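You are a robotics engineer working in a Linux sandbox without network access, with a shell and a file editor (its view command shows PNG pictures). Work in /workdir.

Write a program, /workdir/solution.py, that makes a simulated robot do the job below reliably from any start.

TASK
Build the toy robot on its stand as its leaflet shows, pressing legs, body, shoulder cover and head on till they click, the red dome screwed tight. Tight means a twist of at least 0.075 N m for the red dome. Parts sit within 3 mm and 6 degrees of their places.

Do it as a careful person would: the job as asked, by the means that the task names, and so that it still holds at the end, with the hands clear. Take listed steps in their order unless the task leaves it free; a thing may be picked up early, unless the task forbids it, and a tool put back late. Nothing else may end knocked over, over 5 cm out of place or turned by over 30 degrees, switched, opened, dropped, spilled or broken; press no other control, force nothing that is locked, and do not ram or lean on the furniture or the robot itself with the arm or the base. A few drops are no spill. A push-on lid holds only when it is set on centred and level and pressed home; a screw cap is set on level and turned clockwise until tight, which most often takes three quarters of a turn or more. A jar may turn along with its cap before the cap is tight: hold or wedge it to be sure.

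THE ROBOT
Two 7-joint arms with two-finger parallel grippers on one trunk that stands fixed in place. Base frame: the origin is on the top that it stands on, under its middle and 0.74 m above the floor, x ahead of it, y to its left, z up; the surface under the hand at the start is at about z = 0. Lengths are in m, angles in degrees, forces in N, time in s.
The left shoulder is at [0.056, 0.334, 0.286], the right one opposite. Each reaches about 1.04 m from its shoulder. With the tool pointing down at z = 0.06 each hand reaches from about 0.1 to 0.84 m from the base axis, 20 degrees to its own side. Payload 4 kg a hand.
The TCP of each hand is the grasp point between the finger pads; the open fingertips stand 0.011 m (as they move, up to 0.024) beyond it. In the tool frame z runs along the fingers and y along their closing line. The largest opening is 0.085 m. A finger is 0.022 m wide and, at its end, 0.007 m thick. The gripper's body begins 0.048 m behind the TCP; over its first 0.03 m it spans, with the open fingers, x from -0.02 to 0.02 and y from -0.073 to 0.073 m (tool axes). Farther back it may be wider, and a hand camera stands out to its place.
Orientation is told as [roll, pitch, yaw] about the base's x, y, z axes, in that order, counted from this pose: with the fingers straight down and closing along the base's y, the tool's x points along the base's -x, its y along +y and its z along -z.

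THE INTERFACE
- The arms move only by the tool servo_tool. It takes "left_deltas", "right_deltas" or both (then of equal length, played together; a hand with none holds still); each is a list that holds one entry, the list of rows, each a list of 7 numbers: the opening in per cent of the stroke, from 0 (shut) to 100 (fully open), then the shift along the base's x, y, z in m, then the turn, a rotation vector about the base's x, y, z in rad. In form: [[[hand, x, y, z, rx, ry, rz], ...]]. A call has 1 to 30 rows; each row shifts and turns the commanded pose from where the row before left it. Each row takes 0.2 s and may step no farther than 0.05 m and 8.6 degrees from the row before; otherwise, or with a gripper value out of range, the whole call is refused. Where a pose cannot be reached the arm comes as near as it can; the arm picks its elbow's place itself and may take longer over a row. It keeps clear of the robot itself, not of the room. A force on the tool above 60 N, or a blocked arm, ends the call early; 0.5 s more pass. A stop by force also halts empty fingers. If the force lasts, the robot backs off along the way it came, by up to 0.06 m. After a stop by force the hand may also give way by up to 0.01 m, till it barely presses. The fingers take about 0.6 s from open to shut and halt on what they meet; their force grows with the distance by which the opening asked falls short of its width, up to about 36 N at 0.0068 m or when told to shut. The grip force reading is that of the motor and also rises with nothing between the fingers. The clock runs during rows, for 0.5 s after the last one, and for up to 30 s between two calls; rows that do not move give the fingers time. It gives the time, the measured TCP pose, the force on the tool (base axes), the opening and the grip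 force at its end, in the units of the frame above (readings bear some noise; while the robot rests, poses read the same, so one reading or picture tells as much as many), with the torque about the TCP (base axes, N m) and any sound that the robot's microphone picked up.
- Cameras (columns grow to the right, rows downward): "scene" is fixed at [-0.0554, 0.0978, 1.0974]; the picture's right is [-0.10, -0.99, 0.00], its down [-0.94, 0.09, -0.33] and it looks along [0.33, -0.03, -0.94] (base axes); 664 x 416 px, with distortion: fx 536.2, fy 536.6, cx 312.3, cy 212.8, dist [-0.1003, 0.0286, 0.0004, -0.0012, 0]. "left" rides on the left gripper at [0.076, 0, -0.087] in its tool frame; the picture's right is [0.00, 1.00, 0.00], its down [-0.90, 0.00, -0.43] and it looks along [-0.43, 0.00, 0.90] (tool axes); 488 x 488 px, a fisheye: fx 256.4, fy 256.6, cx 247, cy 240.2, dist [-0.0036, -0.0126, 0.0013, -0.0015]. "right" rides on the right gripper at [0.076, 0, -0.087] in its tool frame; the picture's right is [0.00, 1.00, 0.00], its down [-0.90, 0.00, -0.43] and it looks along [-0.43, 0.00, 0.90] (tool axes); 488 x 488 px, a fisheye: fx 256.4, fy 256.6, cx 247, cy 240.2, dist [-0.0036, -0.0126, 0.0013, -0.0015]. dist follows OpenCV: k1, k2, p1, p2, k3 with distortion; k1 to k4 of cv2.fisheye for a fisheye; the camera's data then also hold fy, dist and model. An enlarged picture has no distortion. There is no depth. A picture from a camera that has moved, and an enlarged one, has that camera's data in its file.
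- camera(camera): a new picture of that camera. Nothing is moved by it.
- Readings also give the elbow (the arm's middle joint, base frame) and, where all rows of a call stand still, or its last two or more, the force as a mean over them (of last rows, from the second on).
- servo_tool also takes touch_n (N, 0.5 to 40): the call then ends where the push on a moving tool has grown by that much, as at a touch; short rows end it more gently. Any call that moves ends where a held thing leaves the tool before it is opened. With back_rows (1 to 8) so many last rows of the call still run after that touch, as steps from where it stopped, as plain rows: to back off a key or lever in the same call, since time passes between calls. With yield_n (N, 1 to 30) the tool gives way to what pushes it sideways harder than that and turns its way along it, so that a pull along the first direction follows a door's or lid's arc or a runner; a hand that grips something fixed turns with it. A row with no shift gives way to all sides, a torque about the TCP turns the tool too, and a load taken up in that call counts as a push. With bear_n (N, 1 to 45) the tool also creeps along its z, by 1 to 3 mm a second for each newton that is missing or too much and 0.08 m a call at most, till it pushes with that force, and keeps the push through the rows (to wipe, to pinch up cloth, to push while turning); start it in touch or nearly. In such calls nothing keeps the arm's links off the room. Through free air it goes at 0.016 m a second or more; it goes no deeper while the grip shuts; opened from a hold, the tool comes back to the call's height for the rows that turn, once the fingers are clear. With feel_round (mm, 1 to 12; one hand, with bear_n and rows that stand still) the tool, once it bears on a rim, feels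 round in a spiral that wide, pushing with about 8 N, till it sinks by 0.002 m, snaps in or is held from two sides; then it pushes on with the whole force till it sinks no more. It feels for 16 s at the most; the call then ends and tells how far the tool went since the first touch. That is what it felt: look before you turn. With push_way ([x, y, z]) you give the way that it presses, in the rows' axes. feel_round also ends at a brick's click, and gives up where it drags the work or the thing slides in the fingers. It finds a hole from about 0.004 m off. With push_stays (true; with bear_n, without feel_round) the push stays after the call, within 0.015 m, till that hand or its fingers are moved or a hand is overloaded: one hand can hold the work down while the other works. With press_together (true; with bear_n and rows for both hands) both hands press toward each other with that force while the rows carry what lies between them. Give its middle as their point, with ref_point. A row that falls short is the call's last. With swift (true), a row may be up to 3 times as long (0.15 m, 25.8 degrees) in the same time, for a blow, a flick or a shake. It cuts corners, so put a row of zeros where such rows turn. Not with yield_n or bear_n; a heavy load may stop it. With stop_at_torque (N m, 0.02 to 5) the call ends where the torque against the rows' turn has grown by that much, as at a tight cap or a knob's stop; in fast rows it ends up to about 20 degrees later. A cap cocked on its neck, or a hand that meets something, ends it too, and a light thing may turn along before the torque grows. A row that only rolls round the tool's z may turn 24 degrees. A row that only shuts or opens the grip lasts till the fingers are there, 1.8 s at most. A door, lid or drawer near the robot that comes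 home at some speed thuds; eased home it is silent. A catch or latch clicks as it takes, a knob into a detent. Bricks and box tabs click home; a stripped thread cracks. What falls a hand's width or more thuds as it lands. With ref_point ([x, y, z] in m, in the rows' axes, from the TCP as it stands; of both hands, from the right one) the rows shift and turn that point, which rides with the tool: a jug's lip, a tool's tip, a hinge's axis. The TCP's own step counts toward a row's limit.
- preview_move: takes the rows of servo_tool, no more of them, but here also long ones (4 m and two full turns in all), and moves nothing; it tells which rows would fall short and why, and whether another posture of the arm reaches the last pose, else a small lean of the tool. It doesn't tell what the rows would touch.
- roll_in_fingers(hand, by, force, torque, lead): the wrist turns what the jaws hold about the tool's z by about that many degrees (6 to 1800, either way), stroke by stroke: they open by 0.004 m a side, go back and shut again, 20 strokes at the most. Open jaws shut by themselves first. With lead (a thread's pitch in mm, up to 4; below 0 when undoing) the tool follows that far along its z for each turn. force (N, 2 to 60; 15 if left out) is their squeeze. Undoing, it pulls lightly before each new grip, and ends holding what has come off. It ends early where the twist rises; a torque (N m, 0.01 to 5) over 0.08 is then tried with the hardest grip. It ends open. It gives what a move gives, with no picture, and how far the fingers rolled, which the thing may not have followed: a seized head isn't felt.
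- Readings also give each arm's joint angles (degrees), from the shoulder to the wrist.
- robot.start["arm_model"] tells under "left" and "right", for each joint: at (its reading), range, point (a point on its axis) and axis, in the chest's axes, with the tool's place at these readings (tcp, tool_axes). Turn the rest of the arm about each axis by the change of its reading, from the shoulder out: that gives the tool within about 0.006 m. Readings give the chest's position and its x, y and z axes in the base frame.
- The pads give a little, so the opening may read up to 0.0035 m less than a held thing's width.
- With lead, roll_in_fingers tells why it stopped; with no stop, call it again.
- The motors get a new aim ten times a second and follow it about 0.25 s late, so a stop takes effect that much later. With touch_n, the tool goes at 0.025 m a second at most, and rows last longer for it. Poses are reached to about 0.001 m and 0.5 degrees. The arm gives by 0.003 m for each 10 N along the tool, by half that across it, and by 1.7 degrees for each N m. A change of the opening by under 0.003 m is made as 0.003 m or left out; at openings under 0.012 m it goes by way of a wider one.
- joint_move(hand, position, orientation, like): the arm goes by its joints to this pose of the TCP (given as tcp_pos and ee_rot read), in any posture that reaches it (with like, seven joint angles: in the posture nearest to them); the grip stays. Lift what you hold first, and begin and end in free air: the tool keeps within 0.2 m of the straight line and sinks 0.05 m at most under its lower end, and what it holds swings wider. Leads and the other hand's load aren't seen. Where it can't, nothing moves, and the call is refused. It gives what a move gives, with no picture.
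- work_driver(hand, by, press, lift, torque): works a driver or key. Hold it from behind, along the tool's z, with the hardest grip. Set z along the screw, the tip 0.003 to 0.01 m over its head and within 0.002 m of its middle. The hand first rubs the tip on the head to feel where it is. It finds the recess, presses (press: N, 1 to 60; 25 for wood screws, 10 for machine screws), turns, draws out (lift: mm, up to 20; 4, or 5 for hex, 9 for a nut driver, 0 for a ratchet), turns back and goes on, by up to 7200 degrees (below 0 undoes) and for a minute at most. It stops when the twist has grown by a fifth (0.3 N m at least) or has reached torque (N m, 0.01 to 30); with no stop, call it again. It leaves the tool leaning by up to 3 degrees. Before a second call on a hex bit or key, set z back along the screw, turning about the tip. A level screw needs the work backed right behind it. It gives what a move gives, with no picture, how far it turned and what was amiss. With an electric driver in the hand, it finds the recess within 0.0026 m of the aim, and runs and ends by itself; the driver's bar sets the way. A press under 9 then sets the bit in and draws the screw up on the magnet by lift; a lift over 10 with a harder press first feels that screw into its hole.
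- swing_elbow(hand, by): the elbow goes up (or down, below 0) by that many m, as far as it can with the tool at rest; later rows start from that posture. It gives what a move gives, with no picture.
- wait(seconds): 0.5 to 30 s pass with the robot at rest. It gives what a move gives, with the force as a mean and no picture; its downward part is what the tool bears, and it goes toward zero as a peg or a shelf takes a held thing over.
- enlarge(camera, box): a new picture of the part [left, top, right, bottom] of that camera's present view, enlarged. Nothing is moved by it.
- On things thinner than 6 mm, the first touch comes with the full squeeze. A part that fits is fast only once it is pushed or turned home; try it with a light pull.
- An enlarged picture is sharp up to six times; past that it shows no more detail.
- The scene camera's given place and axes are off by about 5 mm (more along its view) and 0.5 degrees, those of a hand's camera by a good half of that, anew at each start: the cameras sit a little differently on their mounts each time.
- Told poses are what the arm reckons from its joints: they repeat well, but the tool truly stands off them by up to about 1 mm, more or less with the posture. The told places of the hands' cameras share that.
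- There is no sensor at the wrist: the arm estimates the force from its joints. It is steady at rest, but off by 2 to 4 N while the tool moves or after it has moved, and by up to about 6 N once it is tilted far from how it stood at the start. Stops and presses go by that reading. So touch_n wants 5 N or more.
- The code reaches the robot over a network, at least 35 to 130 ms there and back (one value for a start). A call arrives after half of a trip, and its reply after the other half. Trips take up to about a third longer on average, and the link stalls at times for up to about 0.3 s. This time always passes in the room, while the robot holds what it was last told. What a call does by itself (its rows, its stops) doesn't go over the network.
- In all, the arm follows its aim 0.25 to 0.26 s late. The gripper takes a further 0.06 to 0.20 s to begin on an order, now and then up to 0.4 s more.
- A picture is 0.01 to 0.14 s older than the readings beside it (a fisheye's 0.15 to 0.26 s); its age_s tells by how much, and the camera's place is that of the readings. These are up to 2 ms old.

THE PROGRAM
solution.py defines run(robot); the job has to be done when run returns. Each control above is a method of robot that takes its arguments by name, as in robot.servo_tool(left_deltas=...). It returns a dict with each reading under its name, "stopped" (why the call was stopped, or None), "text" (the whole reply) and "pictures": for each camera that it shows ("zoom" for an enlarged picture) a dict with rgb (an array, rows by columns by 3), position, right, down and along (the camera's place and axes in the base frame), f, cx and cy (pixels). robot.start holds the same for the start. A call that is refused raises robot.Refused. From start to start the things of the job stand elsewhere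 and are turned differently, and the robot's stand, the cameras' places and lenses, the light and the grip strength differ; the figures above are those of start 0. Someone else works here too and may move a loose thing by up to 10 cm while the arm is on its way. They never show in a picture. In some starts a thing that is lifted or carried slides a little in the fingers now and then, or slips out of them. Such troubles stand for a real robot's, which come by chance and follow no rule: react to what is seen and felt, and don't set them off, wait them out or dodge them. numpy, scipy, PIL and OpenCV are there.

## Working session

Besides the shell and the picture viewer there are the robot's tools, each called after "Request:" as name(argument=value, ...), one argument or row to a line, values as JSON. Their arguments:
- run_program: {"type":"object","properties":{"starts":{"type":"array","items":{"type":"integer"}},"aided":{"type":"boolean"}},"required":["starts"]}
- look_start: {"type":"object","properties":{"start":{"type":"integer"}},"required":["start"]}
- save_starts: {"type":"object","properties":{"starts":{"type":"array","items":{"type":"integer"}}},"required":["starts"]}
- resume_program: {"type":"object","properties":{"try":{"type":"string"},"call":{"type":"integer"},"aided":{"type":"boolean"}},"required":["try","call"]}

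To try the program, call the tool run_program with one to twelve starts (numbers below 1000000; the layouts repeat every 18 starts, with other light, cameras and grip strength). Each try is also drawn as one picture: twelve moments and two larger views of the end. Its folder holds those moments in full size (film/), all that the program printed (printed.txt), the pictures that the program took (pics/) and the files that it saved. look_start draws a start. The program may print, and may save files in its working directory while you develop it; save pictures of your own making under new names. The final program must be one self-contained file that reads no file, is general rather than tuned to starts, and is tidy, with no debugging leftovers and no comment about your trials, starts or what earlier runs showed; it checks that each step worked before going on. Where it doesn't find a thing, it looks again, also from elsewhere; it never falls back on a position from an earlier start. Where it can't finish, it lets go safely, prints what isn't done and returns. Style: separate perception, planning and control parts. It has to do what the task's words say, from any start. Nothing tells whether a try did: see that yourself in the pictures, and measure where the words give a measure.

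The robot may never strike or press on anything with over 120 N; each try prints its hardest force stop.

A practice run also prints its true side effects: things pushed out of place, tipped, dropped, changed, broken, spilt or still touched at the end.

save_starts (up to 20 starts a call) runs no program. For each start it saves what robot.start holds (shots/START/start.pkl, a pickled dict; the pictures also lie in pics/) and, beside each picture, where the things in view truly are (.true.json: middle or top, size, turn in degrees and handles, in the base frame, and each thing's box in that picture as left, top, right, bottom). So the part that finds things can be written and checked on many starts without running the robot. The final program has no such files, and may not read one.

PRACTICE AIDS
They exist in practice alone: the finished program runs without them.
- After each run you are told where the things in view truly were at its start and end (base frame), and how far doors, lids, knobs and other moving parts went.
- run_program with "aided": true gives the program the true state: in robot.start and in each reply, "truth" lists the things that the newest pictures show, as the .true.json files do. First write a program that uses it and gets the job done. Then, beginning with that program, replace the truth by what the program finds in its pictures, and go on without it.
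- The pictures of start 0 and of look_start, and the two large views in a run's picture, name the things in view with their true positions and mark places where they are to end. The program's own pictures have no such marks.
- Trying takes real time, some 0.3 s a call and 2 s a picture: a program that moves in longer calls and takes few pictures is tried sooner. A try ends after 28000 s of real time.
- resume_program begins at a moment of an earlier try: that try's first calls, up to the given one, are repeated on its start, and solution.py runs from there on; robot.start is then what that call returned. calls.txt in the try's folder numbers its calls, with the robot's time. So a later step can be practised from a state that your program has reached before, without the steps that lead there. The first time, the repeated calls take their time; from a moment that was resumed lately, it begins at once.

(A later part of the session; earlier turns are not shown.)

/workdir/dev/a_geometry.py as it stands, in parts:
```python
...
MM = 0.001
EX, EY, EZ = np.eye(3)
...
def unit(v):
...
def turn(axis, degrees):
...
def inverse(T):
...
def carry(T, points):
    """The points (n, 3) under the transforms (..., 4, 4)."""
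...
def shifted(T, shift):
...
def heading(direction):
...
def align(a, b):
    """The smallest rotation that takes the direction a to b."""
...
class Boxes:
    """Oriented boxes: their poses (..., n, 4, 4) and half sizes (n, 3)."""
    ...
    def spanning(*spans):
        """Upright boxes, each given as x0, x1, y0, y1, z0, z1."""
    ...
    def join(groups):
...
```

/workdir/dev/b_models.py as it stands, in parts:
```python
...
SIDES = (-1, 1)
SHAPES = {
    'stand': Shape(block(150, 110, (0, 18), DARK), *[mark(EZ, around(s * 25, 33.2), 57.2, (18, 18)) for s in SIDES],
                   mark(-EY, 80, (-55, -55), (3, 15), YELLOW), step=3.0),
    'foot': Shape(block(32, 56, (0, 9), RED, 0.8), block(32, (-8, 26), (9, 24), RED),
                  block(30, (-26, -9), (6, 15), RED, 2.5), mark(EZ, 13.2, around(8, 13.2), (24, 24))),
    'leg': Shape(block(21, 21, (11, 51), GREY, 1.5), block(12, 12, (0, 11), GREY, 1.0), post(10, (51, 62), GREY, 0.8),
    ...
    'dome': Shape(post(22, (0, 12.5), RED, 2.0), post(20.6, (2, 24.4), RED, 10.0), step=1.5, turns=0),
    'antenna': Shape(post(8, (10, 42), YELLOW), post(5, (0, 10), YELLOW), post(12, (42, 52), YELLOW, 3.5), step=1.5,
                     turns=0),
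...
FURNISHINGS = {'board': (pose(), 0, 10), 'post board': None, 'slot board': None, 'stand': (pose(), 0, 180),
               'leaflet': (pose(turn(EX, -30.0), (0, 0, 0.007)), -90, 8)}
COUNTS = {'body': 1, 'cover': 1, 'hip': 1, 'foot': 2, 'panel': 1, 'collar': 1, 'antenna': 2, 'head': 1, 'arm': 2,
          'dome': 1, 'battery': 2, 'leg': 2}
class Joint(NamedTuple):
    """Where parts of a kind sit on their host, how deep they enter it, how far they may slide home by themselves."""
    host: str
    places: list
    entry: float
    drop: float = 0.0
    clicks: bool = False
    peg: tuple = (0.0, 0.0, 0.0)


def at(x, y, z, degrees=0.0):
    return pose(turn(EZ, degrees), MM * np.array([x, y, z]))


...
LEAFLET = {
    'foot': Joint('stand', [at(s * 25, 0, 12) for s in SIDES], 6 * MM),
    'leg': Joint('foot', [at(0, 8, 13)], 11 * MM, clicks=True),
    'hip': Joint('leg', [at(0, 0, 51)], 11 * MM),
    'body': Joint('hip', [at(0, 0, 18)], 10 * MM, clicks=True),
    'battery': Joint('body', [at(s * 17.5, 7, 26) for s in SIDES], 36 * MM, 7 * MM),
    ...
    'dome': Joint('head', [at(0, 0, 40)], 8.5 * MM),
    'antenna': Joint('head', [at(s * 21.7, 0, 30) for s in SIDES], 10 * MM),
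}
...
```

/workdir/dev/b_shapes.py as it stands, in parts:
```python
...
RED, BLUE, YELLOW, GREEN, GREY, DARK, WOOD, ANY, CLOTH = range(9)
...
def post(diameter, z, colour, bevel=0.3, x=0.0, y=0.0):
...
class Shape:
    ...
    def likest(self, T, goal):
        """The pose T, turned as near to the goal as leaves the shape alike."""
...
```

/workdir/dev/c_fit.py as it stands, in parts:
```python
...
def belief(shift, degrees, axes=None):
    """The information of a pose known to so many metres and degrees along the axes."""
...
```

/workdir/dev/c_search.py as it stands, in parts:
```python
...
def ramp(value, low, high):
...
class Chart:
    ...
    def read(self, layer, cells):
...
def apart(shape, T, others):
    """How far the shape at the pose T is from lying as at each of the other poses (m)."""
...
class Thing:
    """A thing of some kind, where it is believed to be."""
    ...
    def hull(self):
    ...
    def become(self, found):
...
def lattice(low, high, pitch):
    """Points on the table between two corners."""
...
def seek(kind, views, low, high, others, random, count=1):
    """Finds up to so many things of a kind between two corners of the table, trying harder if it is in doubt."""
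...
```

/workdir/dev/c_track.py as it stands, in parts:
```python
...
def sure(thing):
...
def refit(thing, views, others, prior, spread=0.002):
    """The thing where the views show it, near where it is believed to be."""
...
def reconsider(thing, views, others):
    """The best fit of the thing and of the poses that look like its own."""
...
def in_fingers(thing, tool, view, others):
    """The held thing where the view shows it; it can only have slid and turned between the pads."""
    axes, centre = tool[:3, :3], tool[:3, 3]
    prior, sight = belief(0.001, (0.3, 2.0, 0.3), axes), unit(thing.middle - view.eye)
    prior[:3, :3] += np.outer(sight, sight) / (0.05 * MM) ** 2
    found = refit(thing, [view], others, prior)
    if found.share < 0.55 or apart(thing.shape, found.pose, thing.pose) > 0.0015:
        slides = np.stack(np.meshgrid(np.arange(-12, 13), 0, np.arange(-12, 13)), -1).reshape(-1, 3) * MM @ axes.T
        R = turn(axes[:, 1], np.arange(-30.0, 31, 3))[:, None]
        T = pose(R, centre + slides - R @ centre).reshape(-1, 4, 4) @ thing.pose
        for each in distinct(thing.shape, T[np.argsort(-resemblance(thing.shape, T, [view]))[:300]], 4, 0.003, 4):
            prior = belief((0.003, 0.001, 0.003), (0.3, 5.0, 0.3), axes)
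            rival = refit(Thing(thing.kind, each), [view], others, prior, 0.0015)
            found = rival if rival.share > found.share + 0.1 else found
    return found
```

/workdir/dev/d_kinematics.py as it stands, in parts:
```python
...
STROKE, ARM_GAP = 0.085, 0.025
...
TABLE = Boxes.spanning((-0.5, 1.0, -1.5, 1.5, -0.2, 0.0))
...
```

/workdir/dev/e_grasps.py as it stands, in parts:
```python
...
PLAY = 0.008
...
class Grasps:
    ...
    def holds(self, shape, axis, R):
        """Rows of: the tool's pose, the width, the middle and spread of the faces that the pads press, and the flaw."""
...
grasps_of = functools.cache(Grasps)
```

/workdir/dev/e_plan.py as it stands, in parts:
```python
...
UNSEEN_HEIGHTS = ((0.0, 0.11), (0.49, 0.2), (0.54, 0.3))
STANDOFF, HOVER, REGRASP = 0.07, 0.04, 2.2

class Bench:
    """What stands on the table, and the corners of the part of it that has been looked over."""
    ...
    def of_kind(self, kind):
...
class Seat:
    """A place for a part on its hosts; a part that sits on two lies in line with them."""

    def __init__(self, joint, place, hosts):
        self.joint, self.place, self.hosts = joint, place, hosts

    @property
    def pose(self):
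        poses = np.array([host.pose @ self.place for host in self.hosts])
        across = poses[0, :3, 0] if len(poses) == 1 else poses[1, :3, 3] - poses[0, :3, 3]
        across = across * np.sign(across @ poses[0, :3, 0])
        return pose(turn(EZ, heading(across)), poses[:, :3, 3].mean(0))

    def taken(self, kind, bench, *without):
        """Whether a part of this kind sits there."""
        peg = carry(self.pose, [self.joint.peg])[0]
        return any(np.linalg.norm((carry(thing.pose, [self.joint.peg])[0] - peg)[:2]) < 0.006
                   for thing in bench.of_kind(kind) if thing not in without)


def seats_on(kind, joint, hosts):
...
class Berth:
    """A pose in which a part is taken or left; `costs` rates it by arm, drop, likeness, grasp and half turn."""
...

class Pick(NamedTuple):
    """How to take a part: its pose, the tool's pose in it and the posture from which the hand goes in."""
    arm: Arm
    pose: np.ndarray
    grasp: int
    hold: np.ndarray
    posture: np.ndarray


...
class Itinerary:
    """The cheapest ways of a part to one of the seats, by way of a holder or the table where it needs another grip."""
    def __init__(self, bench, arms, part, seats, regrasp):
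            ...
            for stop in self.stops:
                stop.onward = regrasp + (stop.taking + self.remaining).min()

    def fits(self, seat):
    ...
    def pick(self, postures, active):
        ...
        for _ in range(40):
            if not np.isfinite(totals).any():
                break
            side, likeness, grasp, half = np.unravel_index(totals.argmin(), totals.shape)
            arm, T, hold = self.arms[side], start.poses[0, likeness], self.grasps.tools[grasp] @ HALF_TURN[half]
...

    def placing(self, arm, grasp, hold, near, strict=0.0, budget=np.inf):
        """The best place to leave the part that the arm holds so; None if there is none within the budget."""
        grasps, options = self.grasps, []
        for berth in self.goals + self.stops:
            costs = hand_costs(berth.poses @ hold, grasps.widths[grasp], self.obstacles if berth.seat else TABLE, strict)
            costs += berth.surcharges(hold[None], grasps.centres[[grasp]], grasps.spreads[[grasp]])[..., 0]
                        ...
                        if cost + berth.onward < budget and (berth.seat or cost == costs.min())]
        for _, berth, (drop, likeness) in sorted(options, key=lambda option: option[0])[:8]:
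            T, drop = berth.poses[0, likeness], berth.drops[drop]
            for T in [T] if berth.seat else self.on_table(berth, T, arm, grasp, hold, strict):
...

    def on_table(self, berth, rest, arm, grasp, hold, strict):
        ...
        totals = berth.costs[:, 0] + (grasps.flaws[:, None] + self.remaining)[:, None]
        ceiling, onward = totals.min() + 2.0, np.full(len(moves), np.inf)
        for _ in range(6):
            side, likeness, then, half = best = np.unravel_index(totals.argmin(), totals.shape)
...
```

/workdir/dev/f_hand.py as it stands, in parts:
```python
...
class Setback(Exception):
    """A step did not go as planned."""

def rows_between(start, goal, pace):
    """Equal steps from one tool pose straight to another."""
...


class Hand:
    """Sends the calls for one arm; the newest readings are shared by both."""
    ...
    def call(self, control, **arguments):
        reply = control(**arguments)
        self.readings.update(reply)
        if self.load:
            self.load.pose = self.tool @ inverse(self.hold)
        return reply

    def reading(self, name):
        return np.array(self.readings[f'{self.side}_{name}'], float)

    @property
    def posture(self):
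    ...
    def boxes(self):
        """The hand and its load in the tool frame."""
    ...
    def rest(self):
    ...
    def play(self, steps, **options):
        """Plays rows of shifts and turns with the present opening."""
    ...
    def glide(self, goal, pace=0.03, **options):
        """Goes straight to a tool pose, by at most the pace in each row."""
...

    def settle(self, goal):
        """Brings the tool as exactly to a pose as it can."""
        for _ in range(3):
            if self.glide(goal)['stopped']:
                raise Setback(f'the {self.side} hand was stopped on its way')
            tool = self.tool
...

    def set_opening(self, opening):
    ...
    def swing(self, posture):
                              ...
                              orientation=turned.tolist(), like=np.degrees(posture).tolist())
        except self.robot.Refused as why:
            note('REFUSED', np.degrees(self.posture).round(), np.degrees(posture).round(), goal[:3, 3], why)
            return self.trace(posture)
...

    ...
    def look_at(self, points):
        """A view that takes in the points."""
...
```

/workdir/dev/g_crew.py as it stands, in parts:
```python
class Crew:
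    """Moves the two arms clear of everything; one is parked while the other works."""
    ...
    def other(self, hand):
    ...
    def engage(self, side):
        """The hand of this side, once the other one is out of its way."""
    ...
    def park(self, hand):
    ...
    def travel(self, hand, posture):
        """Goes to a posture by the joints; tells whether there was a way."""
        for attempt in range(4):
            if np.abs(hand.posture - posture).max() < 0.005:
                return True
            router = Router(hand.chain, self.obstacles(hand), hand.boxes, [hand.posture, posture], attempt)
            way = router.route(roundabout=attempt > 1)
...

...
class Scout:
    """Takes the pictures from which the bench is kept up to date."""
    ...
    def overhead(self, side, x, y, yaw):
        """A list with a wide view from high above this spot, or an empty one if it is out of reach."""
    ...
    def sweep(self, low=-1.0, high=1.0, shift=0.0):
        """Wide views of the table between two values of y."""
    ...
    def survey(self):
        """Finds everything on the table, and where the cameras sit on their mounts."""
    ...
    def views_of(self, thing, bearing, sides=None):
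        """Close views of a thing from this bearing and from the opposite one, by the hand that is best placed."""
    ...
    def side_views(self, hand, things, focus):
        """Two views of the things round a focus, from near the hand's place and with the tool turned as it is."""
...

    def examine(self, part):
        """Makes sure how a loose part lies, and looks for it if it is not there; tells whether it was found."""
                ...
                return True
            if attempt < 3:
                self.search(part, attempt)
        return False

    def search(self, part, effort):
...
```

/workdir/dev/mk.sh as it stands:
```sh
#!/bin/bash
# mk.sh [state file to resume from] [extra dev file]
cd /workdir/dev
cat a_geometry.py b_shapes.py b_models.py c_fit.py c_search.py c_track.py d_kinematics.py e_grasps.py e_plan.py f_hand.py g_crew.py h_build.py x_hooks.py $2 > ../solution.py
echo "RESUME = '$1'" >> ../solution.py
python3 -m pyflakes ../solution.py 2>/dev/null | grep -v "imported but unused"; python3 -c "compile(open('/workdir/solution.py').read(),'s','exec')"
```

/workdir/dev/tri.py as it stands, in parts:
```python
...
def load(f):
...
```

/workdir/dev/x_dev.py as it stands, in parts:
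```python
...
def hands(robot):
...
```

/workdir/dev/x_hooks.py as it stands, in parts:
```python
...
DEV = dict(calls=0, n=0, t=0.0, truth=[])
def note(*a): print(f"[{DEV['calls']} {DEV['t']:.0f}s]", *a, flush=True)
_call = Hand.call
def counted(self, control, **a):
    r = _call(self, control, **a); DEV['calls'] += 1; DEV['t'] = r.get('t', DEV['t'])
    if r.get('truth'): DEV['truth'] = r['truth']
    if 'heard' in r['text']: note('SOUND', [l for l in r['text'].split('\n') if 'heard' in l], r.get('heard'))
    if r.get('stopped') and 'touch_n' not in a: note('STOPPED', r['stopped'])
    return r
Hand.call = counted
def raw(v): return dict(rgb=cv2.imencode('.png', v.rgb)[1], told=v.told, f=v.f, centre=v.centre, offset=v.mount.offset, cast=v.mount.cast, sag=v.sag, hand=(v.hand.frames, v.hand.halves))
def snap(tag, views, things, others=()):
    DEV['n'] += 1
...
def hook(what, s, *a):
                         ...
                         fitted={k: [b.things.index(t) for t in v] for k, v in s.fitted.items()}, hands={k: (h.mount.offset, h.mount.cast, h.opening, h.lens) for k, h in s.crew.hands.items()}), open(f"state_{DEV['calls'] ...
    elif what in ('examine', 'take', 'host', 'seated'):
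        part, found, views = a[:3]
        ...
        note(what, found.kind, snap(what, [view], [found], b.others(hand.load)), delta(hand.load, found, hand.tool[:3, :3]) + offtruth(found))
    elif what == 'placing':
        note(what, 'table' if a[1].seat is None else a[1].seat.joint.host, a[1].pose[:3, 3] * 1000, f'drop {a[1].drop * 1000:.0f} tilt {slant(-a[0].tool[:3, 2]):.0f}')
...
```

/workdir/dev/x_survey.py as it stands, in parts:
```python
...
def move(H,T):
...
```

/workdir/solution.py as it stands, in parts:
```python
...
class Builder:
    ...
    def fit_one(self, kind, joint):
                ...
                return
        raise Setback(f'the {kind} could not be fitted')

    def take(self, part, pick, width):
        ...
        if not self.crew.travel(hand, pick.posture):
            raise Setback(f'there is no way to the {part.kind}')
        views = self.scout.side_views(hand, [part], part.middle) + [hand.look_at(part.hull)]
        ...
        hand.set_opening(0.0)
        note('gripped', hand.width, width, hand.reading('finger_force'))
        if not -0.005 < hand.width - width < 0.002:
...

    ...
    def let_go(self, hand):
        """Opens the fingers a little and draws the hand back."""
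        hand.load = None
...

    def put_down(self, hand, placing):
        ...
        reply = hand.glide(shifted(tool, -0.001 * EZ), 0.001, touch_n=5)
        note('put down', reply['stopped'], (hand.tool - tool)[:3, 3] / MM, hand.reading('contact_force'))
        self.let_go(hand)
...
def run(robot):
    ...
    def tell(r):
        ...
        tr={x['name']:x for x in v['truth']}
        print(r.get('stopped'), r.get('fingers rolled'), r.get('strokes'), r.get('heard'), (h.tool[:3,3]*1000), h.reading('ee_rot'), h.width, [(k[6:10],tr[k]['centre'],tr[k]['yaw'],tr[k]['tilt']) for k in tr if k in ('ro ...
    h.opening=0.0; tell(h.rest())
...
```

View /workdir/pics/m.png

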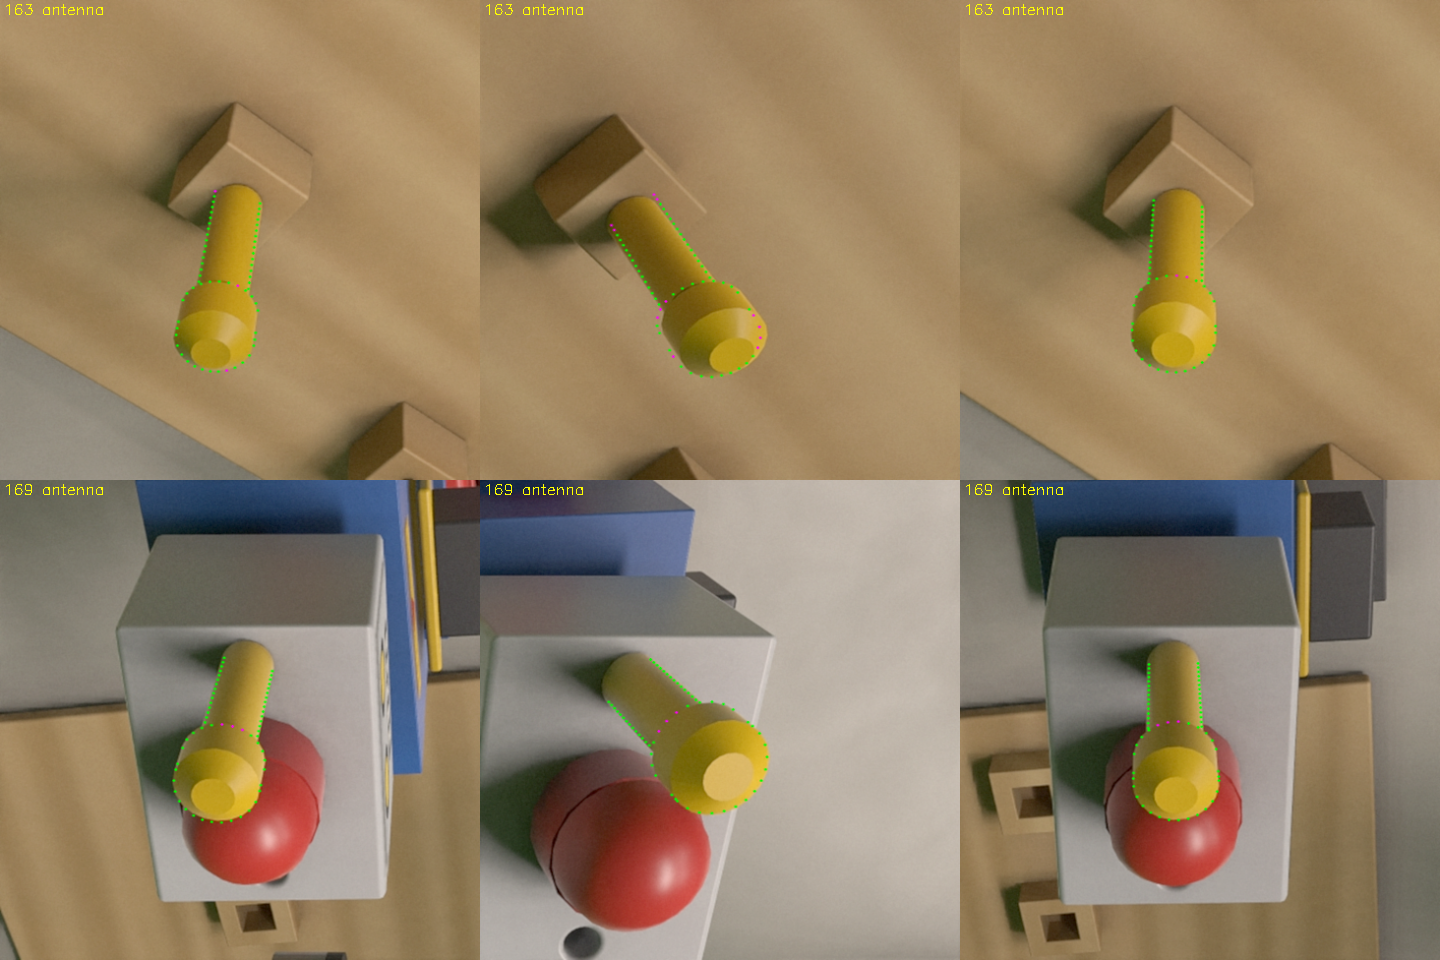

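```bash
cd /workdir/dev; cp -r /workdir/dev /tmp/dev_bak1; python3 - <<'E'
import re
def sub(f,a,b,n=1):
    s=open(f).read(); assert s.count(a)>=1,(f,a); open(f,'w').write(s.replace(a,b) if n==0 else s.replace(a,b,n))
sub('b_models.py',"post(8, (10, 42), YELLOW), post(5, (0, 10), YELLOW)","post(8, (12, 42), YELLOW), post(5, (0, 12), YELLOW)")
sub('b_models.py',"[at(s * 21.7, 0, 30) for s in SIDES], 10 * MM)","[at(s * 21.7, 0, 28) for s in SIDES], 12 * MM)")
# seat aims at the mouth
sub('e_plan.py','''    @property
    def pose(self):
        poses = np.array([host.pose @ self.place for host in self.hosts])
        across = poses[0, :3, 0] if len(poses) == 1 else poses[1, :3, 3] - poses[0, :3, 3]
        across = across * np.sign(across @ poses[0, :3, 0])
        return pose(turn(EZ, heading(across)), poses[:, :3, 3].mean(0))
''','''    @property
    def mouths(self):
        return np.array([carry(host.pose @ self.place, [self.joint.mouth])[0] for host in self.hosts])

    @property
    def pose(self):
        """The level pose straight under the mouths, which is the one to aim at even if the hosts lean."""
        mouths, across = self.mouths, (self.hosts[0].pose @ self.place)[:3, 0]
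        if len(mouths) > 1:
            across = (mouths[1] - mouths[0]) * np.sign((mouths[1] - mouths[0]) @ across)
        R = turn(EZ, heading(across))
        return pose(R, mouths.mean(0) - R @ self.joint.mouth)
''')
sub('b_models.py','''    peg: tuple = (0.0, 0.0, 0.0)
''','''    peg: tuple = (0.0, 0.0, 0.0)

    @property
    def mouth(self):
        return self.peg + self.entry * EZ
''')
# itinerary: last resort and setting aside
sub('e_plan.py','''                stop.onward = regrasp + (stop.taking + self.remaining).min()
''','''                stop.onward = min(regrasp + (stop.taking + self.remaining).min(), DEAD_END)
        self.stops.append(Berth(shape, grounded(shape, part.pose), TABLE, [None]))
        self.stops[-1].onward = 2 * DEAD_END
''')
sub('e_plan.py','STANDOFF, HOVER, REGRASP = 0.07, 0.04, 2.2','STANDOFF, HOVER, REGRASP, DEAD_END = 0.07, 0.04, 2.2, 100.0')
sub('e_plan.py','''            if not np.isfinite(totals).any():
                break
''','''            if totals.min() > DEAD_END:
                break
''')
sub('e_plan.py','''    def placing(self, arm, grasp, hold, near, strict=0.0, budget=np.inf):
        """The best place to leave the part that the arm holds so; None if there is none within the budget."""
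        grasps, options = self.grasps, []
        for berth in self.goals + self.stops:
''','''    def placing(self, arm, grasp, hold, near, strict=0.0, budget=np.inf, aside=False):
        """The best place, if any within the budget, to leave the part that the arm holds so; aside is on the table."""
        grasps, options = self.grasps, []
        for berth in (berth for berth in self.goals + self.stops if not (aside and berth.seat)):
''')
sub('e_plan.py','''        for _, berth, (drop, likeness) in sorted(options, key=lambda option: option[0])[:8]:
''','''        options.sort(key=lambda option: option[0])
        for _, berth, (drop, likeness) in options[:8] + [option for option in options[8:] if not option[1].seat][-2:]:
''')
sub('e_plan.py','''        ceiling, onward = totals.min() + 2.0, np.full(len(moves), np.inf)
''','''        ceiling, onward = totals.min() + 2.0, np.full(len(moves), np.inf if strict else DEAD_END)
''')
sub('e_plan.py','''class Pick(NamedTuple):''','''def grounded(shape, T):
    """The pose in which the shape, turned as in T, touches the table at the origin."""
    corners = shape.hull @ T[:3, :3].T
    return pose(T[:3, :3], -corners.mean(0) * (1 - EZ) - corners[:, 2].min() * EZ)


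class Pick(NamedTuple):''')
open('e_plan.py','a').write('''

class Doubt:
    """The odds of where a hole lies about the place where it is seen; they spread most along the line of sight."""

    SPOTS = lattice((-0.005, -0.005), (0.0051, 0.0051), 0.0002)

    def __init__(self, sight):
        along = unit(sight * (1 - EZ))
        distances = np.hypot(self.SPOTS @ along / (0.9 * MM), self.SPOTS @ np.cross(EZ, along) / (0.5 * MM))
        self.odds = (1 + distances ** 2 / 4) ** -3

    def likeliest(self):
        return self.SPOTS.reshape(-1, 3)[cv2.GaussianBlur(self.odds, (0, 0), 2.0).argmax()]

    def rule_out(self, spot):
        self.odds *= 0.08 + 0.92 * ramp(np.linalg.norm((self.SPOTS - spot)[..., :2], axis=-1), 0.35 * MM, 0.75 * MM)
''')
sub('f_hand.py','''        if self.load:
            self.load.pose = self.tool @ inverse(self.hold)
        return reply
''','''        if self.load:
            self.load.pose = self.tool @ inverse(self.hold)
            if self.width < 0.0012:
                part, self.load = self.load, None
                part.pose, part.share = shifted(part.pose, -part.hull[:, 2].min() * EZ), 0.0
                raise Setback(f'the {part.kind} slipped out of the fingers')
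        return reply
''')
sub('f_hand.py','''    def settle(self, goal):
        """Brings the tool as exactly to a pose as it can."""
        for _ in range(3):
            if self.glide(goal)['stopped']:
''','''    def settle(self, goal, **options):
        """Brings the tool as exactly to a pose as it can."""
        for _ in range(3):
            if self.glide(goal, **options)['stopped']:
''')
sub('c_track.py',"prior, sight = belief(0.001, (0.3, 2.0, 0.3), axes)","prior, sight = belief(0.001, (0.7, 2.0, 0.7), axes)")
sub('g_crew.py','''        for attempt in range(4):
            axis = part.pose''','''        for attempt in range(4):
            if not part.share:
                self.search(part, attempt)
            axis = part.pose''')
sub('g_crew.py','''            if attempt < 3:
                self.search(part, attempt)
        return False
''','''            part.share = 0.0
        return False
''')
s=open('g_crew.py').read()
i=s.index("    def examine(self, part):")
s=s[:i]+'''    def examine(self, thing, riders=()):
        """Makes sure how a thing lies, and looks for it if it is not there; tells whether it was found."""
        for attempt in range(int(not thing.share), 4):
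            others = self.bench.others(thing, *riders)
            if attempt:
                self.search(thing, others, attempt - 1)
            axis = thing.pose[:3, 2 if abs(thing.pose[2, 1]) > 0.7 else 1]
            views = self.views_of(thing, heading(axis) + 30 * (attempt % 2))
            found = reconsider(thing, views, others) if views else Thing(thing.kind, thing.pose, 0.0)
            hook('examine', self, thing, found, views)
            thing.become(found)
            if sure(thing):
                return True
        return False

    def search(self, thing, others, effort):
        """Looks for a thing round where it was, or with more effort all over the table."""
        (x, y, _), margin = thing.middle, np.array([0.03, 0.05 + 0.1 * effort])
        low, high = self.bench.low - margin, self.bench.high + margin
        if effort == 0:
            side = 'left' if y > 0 else 'right'
            views = self.overhead(side, max(x - 0.08, 0.15), y, 0) + self.overhead(side, min(x + 0.1, 0.44), y, 180)
            low, high = np.maximum((x - 0.17, y - 0.17), low), np.minimum((x + 0.17, y + 0.17), high)
        else:
            views = self.sweep(low[1], high[1], 0.07 * (effort - 1))
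        others = [other for other in others if other.kind in FURNISHINGS or sure(other)]
        for found in seek(thing.kind, views, low, high, others, self.random) if views else []:
            hook('search', self, thing, found, views)
            thing.become(found)
'''
open('g_crew.py','w').write(s)
sub('x_hooks.py',"('examine', 'take', 'host', 'seated')","('examine', 'take', 'host', 'seated', 'search', 'again')")
E
cat > h_build.py <<'E'


# ======================================================================================================================
# Control: taking, putting down and fitting one part
# ======================================================================================================================

TWIST, PRESS, CLICK = 0.12, 14.0, 30.0


class Slide(Setback):
    """The load has shifted so far in the fingers that its placing has to be planned anew."""


class Astray(Setback):
    """What a part is to be fitted to is not where it should be."""


class Fitter:
    """The handling of single parts; each move is checked by sight or touch."""

    def __init__(self, crew, scout):
        self.crew, self.scout, self.bench = crew, scout, crew.bench

    def grip(self, part, pick):
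        """Goes to a part, makes sure that it is still there and closes the fingers on it."""
        hand, width = self.crew.engage(pick.arm.side), grasps_of(part.shape).widths[pick.grasp]
        part.pose = pick.pose
        if not self.crew.travel(hand, pick.posture):
            raise Setback(f'there is no way to the {part.kind}')
        views = self.scout.side_views(hand, [part], part.middle) + [hand.look_at(part.hull)]
        found = refit(part, views, self.bench.others(part), belief(0.001, 0.7))
        hook('take', self, part, found, views, pick, width)
        if found.share < min(0.4, 0.7 * part.share) or apart(part.shape, found.pose, part.pose) > 0.006:
            raise Setback(f'the {part.kind} is no longer where it was')
        part.become(found)
        tool, start = part.pose @ pick.hold, hand.tool
        hand.opening = width + PLAY
        hand.settle(shifted(tool, -0.6 * STANDOFF * tool[:3, 2]))
        if not hand.glide(tool, 0.005, touch_n=8)['stopped']:
            hand.set_opening(0.0)
            note('gripped', hand.width, width, hand.reading('finger_force'))
            if max(width - 0.005, 0.0012) < hand.width < width + 0.002:
                return hand
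            hand.set_opening(max(width, hand.width) + PLAY)
        hand.glide(start, 0.012)
        raise Setback(f'the fingers did not get a proper hold of the {part.kind}')

    def take(self, part, pick):
        hand = self.grip(part, pick)
        hand.load, hand.hold = part, pick.hold
        if hand.glide(shifted(hand.tool, STANDOFF * EZ), 0.01)['stopped']:
            raise Setback(f'the {part.kind} did not come up')
        self.check_hold(hand)
        return hand

    def check_hold(self, hand, view=None, planned=None):
        """Sees how the load lies in the fingers, and whether that is still about as planned."""
        part, view = hand.load, view or hand.look_at(hand.load.hull)
        found = in_fingers(part, hand.tool, view, self.bench.others(part))
        hook('hold', self, hand, found, view)
        part.become(found)
        hand.hold = inverse(found.pose) @ hand.tool
        if planned is not None and apart(part.shape, found.pose, hand.tool @ inverse(planned)) > 0.005:
            raise Slide(f'the {part.kind} slid in the fingers')

    def let_go(self, hand):
        """Opens the fingers a little and draws the hand back."""
        hand.load = None
        hand.set_opening(min(hand.width + PLAY, STROKE))
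        tool = hand.tool
        hand.glide(shifted(tool, -STANDOFF * tool[:3, 2]), 0.012)

    def deliver(self, hand, itinerary, pick, aside=False):
        """Brings the load to the best place for it; gives the seat if that was one."""
        for _ in range(4):
            planned, placing = hand.hold, itinerary.placing(pick.arm, pick.grasp, hand.hold, hand.posture, aside=aside)
            if placing is None or not self.crew.travel(hand, placing.posture):
                raise Setback(f'the {hand.load.kind} cannot be put anywhere')
            hook('placing', self, hand, placing)
            hover = hand.tool
            try:
                self.check_hold(hand, planned=planned)
                (self.insert if placing.seat else self.put_down)(hand, placing, planned)
                return placing.seat
            except Setback as setback:
                note('setback', setback)
                hand.glide(shifted(hand.tool, (hover - hand.tool)[2, 3] * EZ), 0.01)
                if not (hand.load and isinstance(setback, Slide)):
                    raise
        raise Setback(f'the {hand.load.kind} keeps sliding')

    def put_down(self, hand, placing, planned):
        part, tool = hand.load, placing.pose @ hand.hold
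        try:
            hand.settle(shifted(tool, 0.008 * EZ), touch_n=8)
        except Setback:
            self.bench.clutter = Boxes.join([self.bench.clutter, part.shape.boxes.at(placing.pose)])
            raise
        self.check_hold(hand, planned=planned)
        reply = hand.glide(shifted(placing.pose @ hand.hold, -0.002 * EZ), 0.001, touch_n=5)
        note('put down', reply['stopped'], (hand.tool - tool)[:3, 3] / MM, hand.reading('contact_force'))
        self.let_go(hand)
        part.pose = placing.pose

    def insert(self, hand, placing, planned):
        """Measures the seat, feels the load into it and lets go."""
        part, seat = hand.load, placing.seat
        turned = inverse(seat.pose) @ placing.pose
        for _ in range(3):
            views = self.scout.side_views(hand, seat.hosts, seat.mouths.mean(0))
            self.measure(seat, part, views, belief((0.002, 0.002, 0.001), (1.0, 1.0, 2.0)), 0.003)
            hover = hand.tool
            if self.feel_in(hand, placing, turned, planned, views):
                break
            hand.glide(hover, 0.01)
        else:
            raise Setback(f'the {part.kind} does not go in')
        if part.kind == 'dome':
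            self.screw(hand, seat)
        self.let_go(hand)
        part.pose = seat.pose @ turned

    def measure(self, seat, part, views, prior, spread):
        """Brings the poses of a seat's hosts up to date."""
        for host in seat.hosts:
            found = refit(host, views, self.bench.others(host, part), prior, spread)
            hook('host', self, host, found, views)
            if len(views) > 1 and found.share < 0.25:
                raise Astray(f'the {host.kind} is not where it should be')
            if found.share > 0.25:
                host.become(found)

    def feel_in(self, hand, placing, turned, planned, views):
        """Lowers the load onto its seat, spot after spot with a new look each time; tells whether it went home."""
        part, seat, joint, doubt = hand.load, placing.seat, placing.seat.joint, None
        surroundings = Boxes.spanning((-0.04, 0.04, -0.04, 0.04, -0.02, 0.01)).corners()
        hand.settle(shifted(seat.pose @ turned @ hand.hold, (joint.entry + 0.005) * EZ), touch_n=10)
        for _ in range(9):
            view = hand.look_at(np.concatenate([part.hull, seat.mouths.mean(0) + surroundings]))
            self.check_hold(hand, view, planned)
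            if doubt is None:
                self.measure(seat, part, views + [view], belief(0.001, 1.0), 0.001)
                doubt = Doubt(unit(seat.mouths.mean(0) - view.eye))
            else:
                self.measure(seat, part, [view], belief((0.001, 0.001, 0.0001), 1.0), 0.002)
            home = seat.pose @ turned @ hand.hold
            tool = shifted(home, doubt.likeliest())
            hand.settle(shifted(tool, (joint.entry + 0.003) * EZ))
            reply = hand.glide(shifted(tool, (placing.drop or -0.003) * EZ), 0.001, touch_n=6)
            landing = (hand.tool - home)[:3, 3]
            note('probe', doubt.likeliest()[:2] / MM, bool(reply['stopped']), landing / MM, 'entry', joint.entry / MM)
            if landing[2] < joint.entry - 0.003 and self.press_home(hand, home, placing):
                return True
            doubt.rule_out(landing)
            hand.glide(shifted(hand.tool, (joint.entry + 0.005 - (hand.tool - home)[2, 3]) * EZ), 0.005)
        return False

    def press_home(self, hand, home, placing):
        """Presses a load that has entered its seat till it clicks or is down; tells whether it got there."""
        def height():
            return (hand.tool - home)[2, 3] - placing.drop

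        clicks = placing.seat.joint.clicks
        if hand.load.kind == 'dome' or not (clicks or height() > 0.001):
            return True
        for force in (CLICK, 1.3 * CLICK) if clicks else (PRESS,):
            reply = hand.play(np.zeros((10, 6)), bear_n=force, push_way=[0, 0, -1])
            note('press', force, reply['stopped'], (hand.tool - home)[:3, 3] / MM, hand.reading('contact_force'))
            if reply.get('heard'):
                return True
        return height() < 0.003

    def screw(self, hand, seat):
        """Turns the dome down from straight above until the twist has twice shown it to be tight."""
        hand.load, tool, tight = None, hand.tool, 0
        hand.set_opening(hand.width + PLAY)
        tool = pose(align(tool[:3, 2], -EZ) @ tool[:3, :3], np.r_[seat.mouths[0, :2], tool[2, 3] - 0.002])
        for _ in range(6):
            hand.settle(pose(align(hand.tool[:3, 2], -EZ) @ hand.tool[:3, :3], tool[:3, 3]))
            reply = hand.call(hand.robot.roll_in_fingers, hand=hand.side, by=720, force=15, torque=TWIST, lead=1.0)
            note('screw', (hand.tool - tool)[:3, 3] / MM, reply['stopped'], reply.get('fingers rolled'), hand.width)
            hand.opening, tight = hand.width, tight + ('twist' in (reply['stopped'] or ''))
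            if tight == 2:
                return
        raise Setback('the dome does not come tight')


# ======================================================================================================================
# Control: the job, step by step
# ======================================================================================================================

class Builder:
    """Works through the leaflet and takes a step up again after a setback."""

    PATIENCE = 12

    def __init__(self, robot):
        self.bench = Bench()
        self.crew = Crew(robot, self.bench)
        self.scout = Scout(self.crew)
        self.fitter, self.fitted = Fitter(self.crew, self.scout), {kind: [] for kind in LEAFLET}
        self.handlings, self.astray = collections.Counter(), False

    def undone(self):
        return [kind for kind in LEAFLET if len(self.fitted[kind]) < COUNTS[kind]]

    def build(self):
        if not self.bench.things:
            self.scout.survey()
        self.fitted['stand'] = self.bench.of_kind('stand')
        while self.undone():
            kind = self.undone()[0]
            step = kind, len(self.fitted[kind])
            if self.handlings[step] > self.PATIENCE:
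                raise Setback(f'the {kind} could not be fitted')
            hook('step', self, kind)
            self.handlings[step] += 1
            try:
                if self.astray:
                    self.review()
                else:
                    self.advance(kind, self.handlings[step] - 1)
            except Setback as setback:
                print('Setback:', setback)
                self.astray |= isinstance(setback, Astray)

    def loose(self, kind):
        """The loose parts of a kind; one that has not been seen yet stands in as lost."""
        if len(self.bench.of_kind(kind)) < COUNTS[kind]:
            self.bench.things.append(Thing(kind, pose(p=(0.3, 0.2, -0.2)), 0.0))
        return [part for part in self.bench.of_kind(kind) if part not in self.fitted[kind]]

    def advance(self, kind, handled):
        """Brings a part of this kind to its seat, or to a place from which it can be gripped better."""
        crew, joint = self.crew, LEAFLET[kind]
        for part in self.loose(kind):
            if self.scout.examine(part):
                seats = [seat for seat in seats_on(kind, joint, self.fitted[joint.host])
                         if not seat.taken(kind, self.bench, part)]
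                itinerary = Itinerary(self.bench, list(crew.arms.values()), part, seats, REGRASP + handled)
                pick = itinerary.pick({side: hand.posture for side, hand in crew.hands.items()}, crew.active)
                if pick:
                    break
        else:
            raise Setback(f'no {kind} was found that can be gripped')
        self.bench.things.sort(key=lambda thing: thing is not part)
        hand = crew.hands[pick.arm.side]
        try:
            self.fitter.take(part, pick)
            seat = self.fitter.deliver(hand, itinerary, pick)
        finally:
            self.set_aside(hand, itinerary, pick)
        if seat in seats:
            self.check_seated(hand, part, seat)
            self.fitted[kind].append(part)

    def set_aside(self, hand, itinerary, pick):
        """Puts down what the hand still holds."""
        for _ in range(3):
            try:
                if hand.load:
                    hand.rest()
                    self.fitter.deliver(hand, itinerary, pick, aside=True)
            except Setback as setback:
                print('Setback:', setback)
        if hand.load:
            hand.glide(shifted(hand.tool, -hand.load.hull[:, 2].min() * EZ), 0.005, touch_n=5)
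            self.fitter.let_go(hand)

    def check_seated(self, hand, part, seat):
        views = self.scout.side_views(hand, [part], part.middle) + [hand.look_at(part.hull)]
        found = refit(part, views, self.bench.others(part), belief(0.002, 2.0), 0.004)
        hook('seated', self, part, found, views)
        off = np.linalg.norm(found.middle - part.middle)
        if found.share < 0.25 or off > 0.004:
            raise Setback(f'the {part.kind} does not sit in its place')
        found.pose = part.shape.likest(found.pose, seat.pose)
        part.become(found)

    def review(self):
        """Finds the stand again, with what is built on it."""
        stand, toy = self.fitted['stand'][0], [part for kind in LEAFLET for part in self.fitted[kind]]
        before, self.astray = stand.pose, False
        if not self.scout.examine(stand, toy):
            raise Astray('the stand was not found')
        for part in toy:
            part.pose = stand.pose @ inverse(before) @ part.pose

    def finish(self):
        """Takes the hands away and tells what is not done."""
        for hand in self.crew.hands.values():
            if hand.side == self.crew.active:
                self.crew.park(hand)
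        if self.undone():
            print('Not done:', ', '.join(self.undone()))


def run(robot):
    builder = Builder(robot)
    for stage in (builder.build, builder.finish):
        try:
            stage()
        except (Setback, robot.Refused) as setback:
            print('Given up:', setback)
    hook('end', builder)
E
sed -i 's/\.cloths/.clutter/g; s/self.things, self.clutter/self.things, self.clutter/' e_plan.py g_crew.py x_hooks.py t_plan.py; head -20 a_geometry.py; grep -n "def likest" -A10 b_shapes.py; grep -n "cloths" *.py | cut -c1-140
```

```text
"""Builds the toy robot of the leaflet on its stand.

The file has five parts: geometry, the models of the toy's parts, perception, planning and control.
"""
import functools
import itertools
from typing import NamedTuple

import cv2
import numpy as np
from scipy.spatial import ConvexHull
from scipy.spatial.transform import Rotation

# ======================================================================================================================
# Geometry
# ======================================================================================================================

MM = 0.001
EX, EY, EZ = np.eye(3)
TOOL_DOWN = np.diag([-1.0, 1.0, -1.0])
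178:    def likest(self, T, goal):
179-        """The pose T, turned as near to the goal as leaves the shape alike."""
180-        options = T @ self.likenesses(1)
181-        return options[angle(inverse(goal) @ options).argmin()]
182-
183-    def hides(self, points, owner, eye):
184-        """Which of its own surface points the shape hides from an eye, all in its own frame."""
185-        hit = crossed((points @ SLABS.T)[:, None] - self.slab_middles, ((eye - points) @ SLABS.T)[:, None],
186-                      self.slab_halves)
187-        return (hit & (np.arange(hit.shape[1]) != owner[:, None])).any(1)
c_search.py:275:def busy(views, points, radius, known, past_cloths):
c_search.py:280:        explained = chart.hidden | chart.covered(view, known) | (chart.maps[BEARINGS + CLOTH] > 127) * past_cloths
c_search.py:320:    """Poses in which a part could lie, going by its colour; only a greater effort looks beside the cloths."""
c_search.py:437:def find_cloths(views, low, high, things):
c_search.py:438:    """Upright boxes round the room that the cloths may take, going by their outlines in the views."""
dv.py:9:    b=Bench(); b.things=[Thing(*x) for x in s['things']]; b.cloths=Boxes(*s['cloths']); b.low,b.high=s['low'],s['high']
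g_crew.py:118:        bench.clutter = find_cloths(views, bench.low, bench.high, bench.things)
t_plan.py:7:        vs=calibrated(st)[0]; c=find_cloths(vs,b.low,b.high,b.things); pickle.dump((c.frames,c.halves),open(f'/tmp/cloth{st}.pkl
x_hooks.py:36:        pickle.dump(dict(things=[(t.kind, t.pose, t.share) for t in b.things], cloths=(b.clutter.frames, b.clutter.halves), lo
x_hooks.py:54:    b.things = [Thing(*x) for x in s['things']]; b.clutter = Boxes(*s['cloths']); b.low, b.high = s['low'], s['high']
```

```bash
cd /workdir/dev; python3 - <<'E'
def sub(f,a,b,n=1):
    s=open(f).read(); assert s.count(a)>=1,(f,a); open(f,'w').write(s.replace(a,b) if n==0 else s.replace(a,b,n))
sub('a_geometry.py','import functools','import collections\nimport functools')
sub('dv.py','b.cloths=','b.clutter=')
sub('f_hand.py','''def rows_between''','''class Refusal(Setback):
    """The robot would not make a move."""


def rows_between''')
sub('f_hand.py','''        reply = control(**arguments)
''','''        try:
            reply = control(**arguments)
        except self.robot.Refused as why:
            raise Refusal(str(why)) from why
''')
sub('f_hand.py','''        except self.robot.Refused as why:
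            note(''','''        except Refusal as why:
            note(''')
sub('h_build.py',"except (Setback, robot.Refused) as setback","except Setback as setback")
sub('h_build.py',"            if reply.get('heard'):","            if 'snap' in str(reply.get('heard')):")
sub('h_build.py','''        off = np.linalg.norm(found.middle - part.middle)
        if found.share < 0.25 or off > 0.004:
            raise Setback(f'the {part.kind} does not sit in its place')
        found.pose = part.shape.likest(found.pose, seat.pose)
        part.become(found)
''','''        if found.share > 0.25 and np.linalg.norm(found.middle - part.middle) < 0.004:
            part.become(found)
        elif not (seat.joint.clicks or part.kind == 'dome'):
            raise Setback(f'the {part.kind} does not sit in its place')
        part.pose = part.shape.likest(part.pose, seat.pose)
''')
sub('x_hooks.py','''_call = Hand.call
def counted(self, control, **a):
    r = _call(self, control, **a); DEV['calls'] += 1; DEV['t'] = r.get('t', DEV['t'])
    if r.get('truth'): DEV['truth'] = r['truth']
    if 'heard' in r['text']: note('SOUND', [l for l in r['text'].split('\\n') if 'heard' in l], r.get('heard'))
    if r.get('stopped') and 'touch_n' not in a: note('STOPPED', r['stopped'])
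    return r
''','''_call = Hand.call
def counted(self, control, **a):
    def spy(**a):
        r = control(**a); DEV['calls'] += 1; DEV['t'] = r.get('t', DEV['t'])
        if r.get('truth'): DEV['truth'] = r['truth']
        if r.get('heard'): note('SOUND', r.get('heard'))
        if r.get('stopped') and ('touch_n' not in a or 'touch' not in r['stopped']): note('STOPPED', r['stopped'], r[self.side + '_width'])
        return r
    return _call(self, spy, **a)
''')
sub('x_hooks.py','''    elif what == 'placing':''','''    elif what == 'end':
        if not DEV['truth']: return
        h = s.crew.hands['left']; seen = list(DEV['truth']); h.call(h.robot.camera, camera='scene')
        seen = DEV['truth'] + [x for x in seen if not any(x['name'] == y['name'] and np.linalg.norm(np.subtract(x['centre'], y['centre'])) < 0.01 for y in DEV['truth'])]
        st = [x for x in seen if 'stand' in x['name']]
        if not st: return
        S = pose(turn(EZ, st[0]['yaw']), np.r_[st[0]['centre'][:2], 0]); nom = {'stand': [S]}; out = []
        for k, j in LEAFLET.items():
            nom[k] = [T @ p for T in nom[j.host] for p in j.places]
            if k == 'hip': nom[k] = [pose(S[:3, :3], np.mean([T[:3, 3] for T in nom[k]], 0))]
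            for x in seen:
                if k in x['name']:
                    e = min(((np.array(x['centre']) - carry(T, [SHAPES[k].middle])[0]) @ S[:3, :3] * 1000 for T in nom[k]), key=np.linalg.norm)
                    out.append(f"{k}({e[0]:.0f},{e[1]:.0f},{e[2]:.0f} t{x['tilt']}" + (f" y{(x['yaw'] - st[0]['yaw'] + 45) % 90 - 45:.0f})" if SHAPES[k].turns else ')'))
        note('END', f'cpu {time.process_time():.0f}', *out)
    elif what == 'placing':''')
E
./mk.sh
```

```text
(no output)
```

Request:
resume_program(
  try="023_start0",
  call=0,
  aided=true,
)

```text
refused: call: 1 to 1555 in that try
```

```bash
cd /workdir/dev; ./mk.sh /workdir/runs/023_start0/state_1317.pkl
```

```text
(no output)
```

Request:
resume_program(
  try="023_start0",
  call=1317,
  aided=true,
)

```text
start 0: the program ran to its end; ended at 2258 s after 229 calls; force stops 0; side effects: none; picture: runs/025_start0/film.png
truly, at the start (base frame, m): robot stand middle [0.259, 0.104, 0.009], turned -91.0 degrees; robot foot middle [0.194, 0.225, 0.018], turned -91.0 degrees; robot foot middle [0.305, 0.355, 0.021], turned 111.0 degrees; robot hip block middle [0.389, 0.227, 0.023], turned -87.0 degrees; green battery middle [0.464, 0.215, 0.025], turned -154.0 degrees; green battery middle [0.212, 0.322, 0.034], turned 119.0 degrees; robot chest panel middle [0.251, 0.517, 0.009], turned -172.0 degrees; robot arm middle [0.33, -0.204, 0.02], turned -85.0 degrees; robot arm middle [0.433, -0.328, 0.013], turned 111.0 degrees; robot collar middle [0.187, -0.258, 0.005], turned -131.0 degrees; robot antenna middle [0.418, -0.087, 0.037], turned -87.0 degrees; robot antenna middle [0.387, -0.159, 0.037], turned -87.0 degrees; robot leg middle [0.287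, 0.299, 0.02], turned 11.0 degrees; robot leg middle [0.335, 0.5, 0.012], turned 62.0 degrees; robot body middle [0.453, 0.392, 0.03], turned -108.0 degrees; robot shoulder cover middle [0.189, -0.034, 0.025], turned -88.0 degrees
truly, at the end (base frame, m): robot stand middle [0.259, 0.104, 0.009], turned -91.0 degrees; robot foot middle [0.259, 0.129, 0.024], turned -91.0 degrees; robot foot middle [0.259, 0.079, 0.024], turned -91.0 degrees; robot hip block middle [0.267, 0.104, 0.09], turned -89.0 degrees; robot chest panel middle [0.232, 0.103, 0.129], turned -89.0 degrees; robot arm middle [0.268, 0.05, 0.117], turned -88.0 degrees; robot arm middle [0.266, 0.158, 0.117], turned 91.0 degrees; robot collar middle [0.267, 0.104, 0.181], turned 46.0 degrees; robot antenna middle [0.268, 0.127, 0.24], turned 3.0 degrees; robot antenna middle [0.266, 0.084, 0.241], turned -104.0 degrees; robot leg middle [0.267, 0.079, 0.056], turned -1.0 degrees; robot body middle [0.264, 0.104, 0.129], turned -89.0 degrees; robot shoulder cover middle [0.267, 0.104, 0.177], turned -89.0 degrees; robot head middle [0.267, 0.104, 0.21], turned -92.0 degrees; red dome middle [0.267, 0.105, 0.238], turned 102.0 degrees; red t-shirt middle [0.453, -0.441, 0.032], its own corners (two of the hem, then the upper outer ends) [[0.374, -0.445, 0.001], [0.446, -0.437, 0.001], [0.502, -0.539, 0.001], [0.398, -0.365, 0.001]], the middle of its top edge [0.537, -0.464, 0.005], 20% lying open
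 175 [0.71 1.08 0.47] [-0.27  0.04  0.07] share 0.54 truth-est [-0.22  0.36  0.81] tilt 1 yaw 2.0
[1501 2208s] host head 176 2 [0.77 0.34 0.46] [-0.13  0.15  0.4 ] share 0.72 truth-est [-0.73 -0.27 -1.22] tilt 1 yaw -92.0
[1506 2213s] hold antenna 177 [-0.5   0.15 -0.29] [-0.05 -0.21  0.01] share 0.47 truth-est [-0.44  0.11  0.1 ] tilt 1 yaw 3.0
[1506 2213s] host head 178 3 [0.04 0.01 0.06] [-0.05 -0.18 -0.01] share 0.71 truth-est [-0.76 -0.28 -1.28] tilt 1 yaw -92.0
[1510 2218s] STOPPED stopped in row 9 (left hand): the force on the tool changed by as much as was asked; the commanded pose now lies on the row's line, as far along as the tool got 0.012
[1510 2218s] probe [-0. -0.] True [0.62 0.16 9.93] entry 12.0
[1513 2220s] hold antenna 179 [ 0.07 -0.1   0.04] [-0.04 -0.1   0.01] share 0.47 truth-est [-0.72  0.29  0.68] tilt 1 yaw 2.0
[1513 2220s] host head 180 1 [ 0.25  0.64 -0.02] [-1.5  -0.04  0.01] share 0.65 truth-est [-1.02 -0.91 -1.26] tilt 1 yaw -92.0
[1517 2225s] STOPPED stopped in row 9 (left hand): the force on the tool changed by as much as was asked; the commanded pose now lies on the row's line, as far along as the tool got 0.012
[1517 2225s] probe [-0.2 -0.2] True [ 0.73 -0.21 10.65] entry 12.0
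[1520 2227s] hold antenna 181 [0.18 0.21 0.12] [-0.01  0.26  0.  ] share 0.49 truth-est [-0.33  0.05  0.74] tilt 1 yaw 2.0
[1520 2227s] host head 182 1 [ 0.09 -0.08 -0.02] [-0.2   0.08  0.09] share 0.63 truth-est [-1.11 -0.84 -1.24] tilt 1 yaw -92.0
[1524 2232s] STOPPED stopped in row 9 (left hand): the force on the tool changed by as much as was asked; the commanded pose now lies on the row's line, as far along as the tool got 0.012
[1524 2232s] probe [-0.2 -0.2] True [-0.87  0.08 10.5 ] entry 12.0
[1527 2234s] hold antenna 183 [0.04 0.06 0.02] [-0.03 -0.23  0.01] share 0.48 truth-est [-0.4   0.19  0.93] tilt 1 yaw 3.0
[1527 2234s] host head 184 1 [ 0.09  0.22 -0.03] [-0.32  0.12  0.05] share 0.63 truth-est [-1.2  -1.06 -1.21] tilt 1 yaw -92.0
[1531 2241s] probe [-0.2 -0.4] False [-0.14 -0.4  -1.29] entry 12.0
[1543 2251s] seated antenna 185 3 [ 0.13  0.31 -0.15] [-1.32  0.39 -0.06] share 0.61 truth-est [-1.18 -0.43 -0.28] tilt 1 yaw 3.0
[1546 2258s] END cpu 16 foot(0,-0,0 t0 y0) foot(-0,0,0 t0 y0) leg(-0,-0,0 t0 y1) leg(-0,0,0 t0 y0) hip(-0,-0,-0 t0 y2) body(-0,-0,0 t0 y2) panel(1,-0,0 t2 y2) cover(-0,-0,-0 t0 y2) arm(-1,2,0 t2 y3) arm(1,-2,0 t3 y2) collar(-0,-0,-0 t0) head(-0,-0,-0 t1 y-1) dome(-1,-0,-0 t1) antenna(-1,1,-0 t1) antenna(-2,-1,1 t1)
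```

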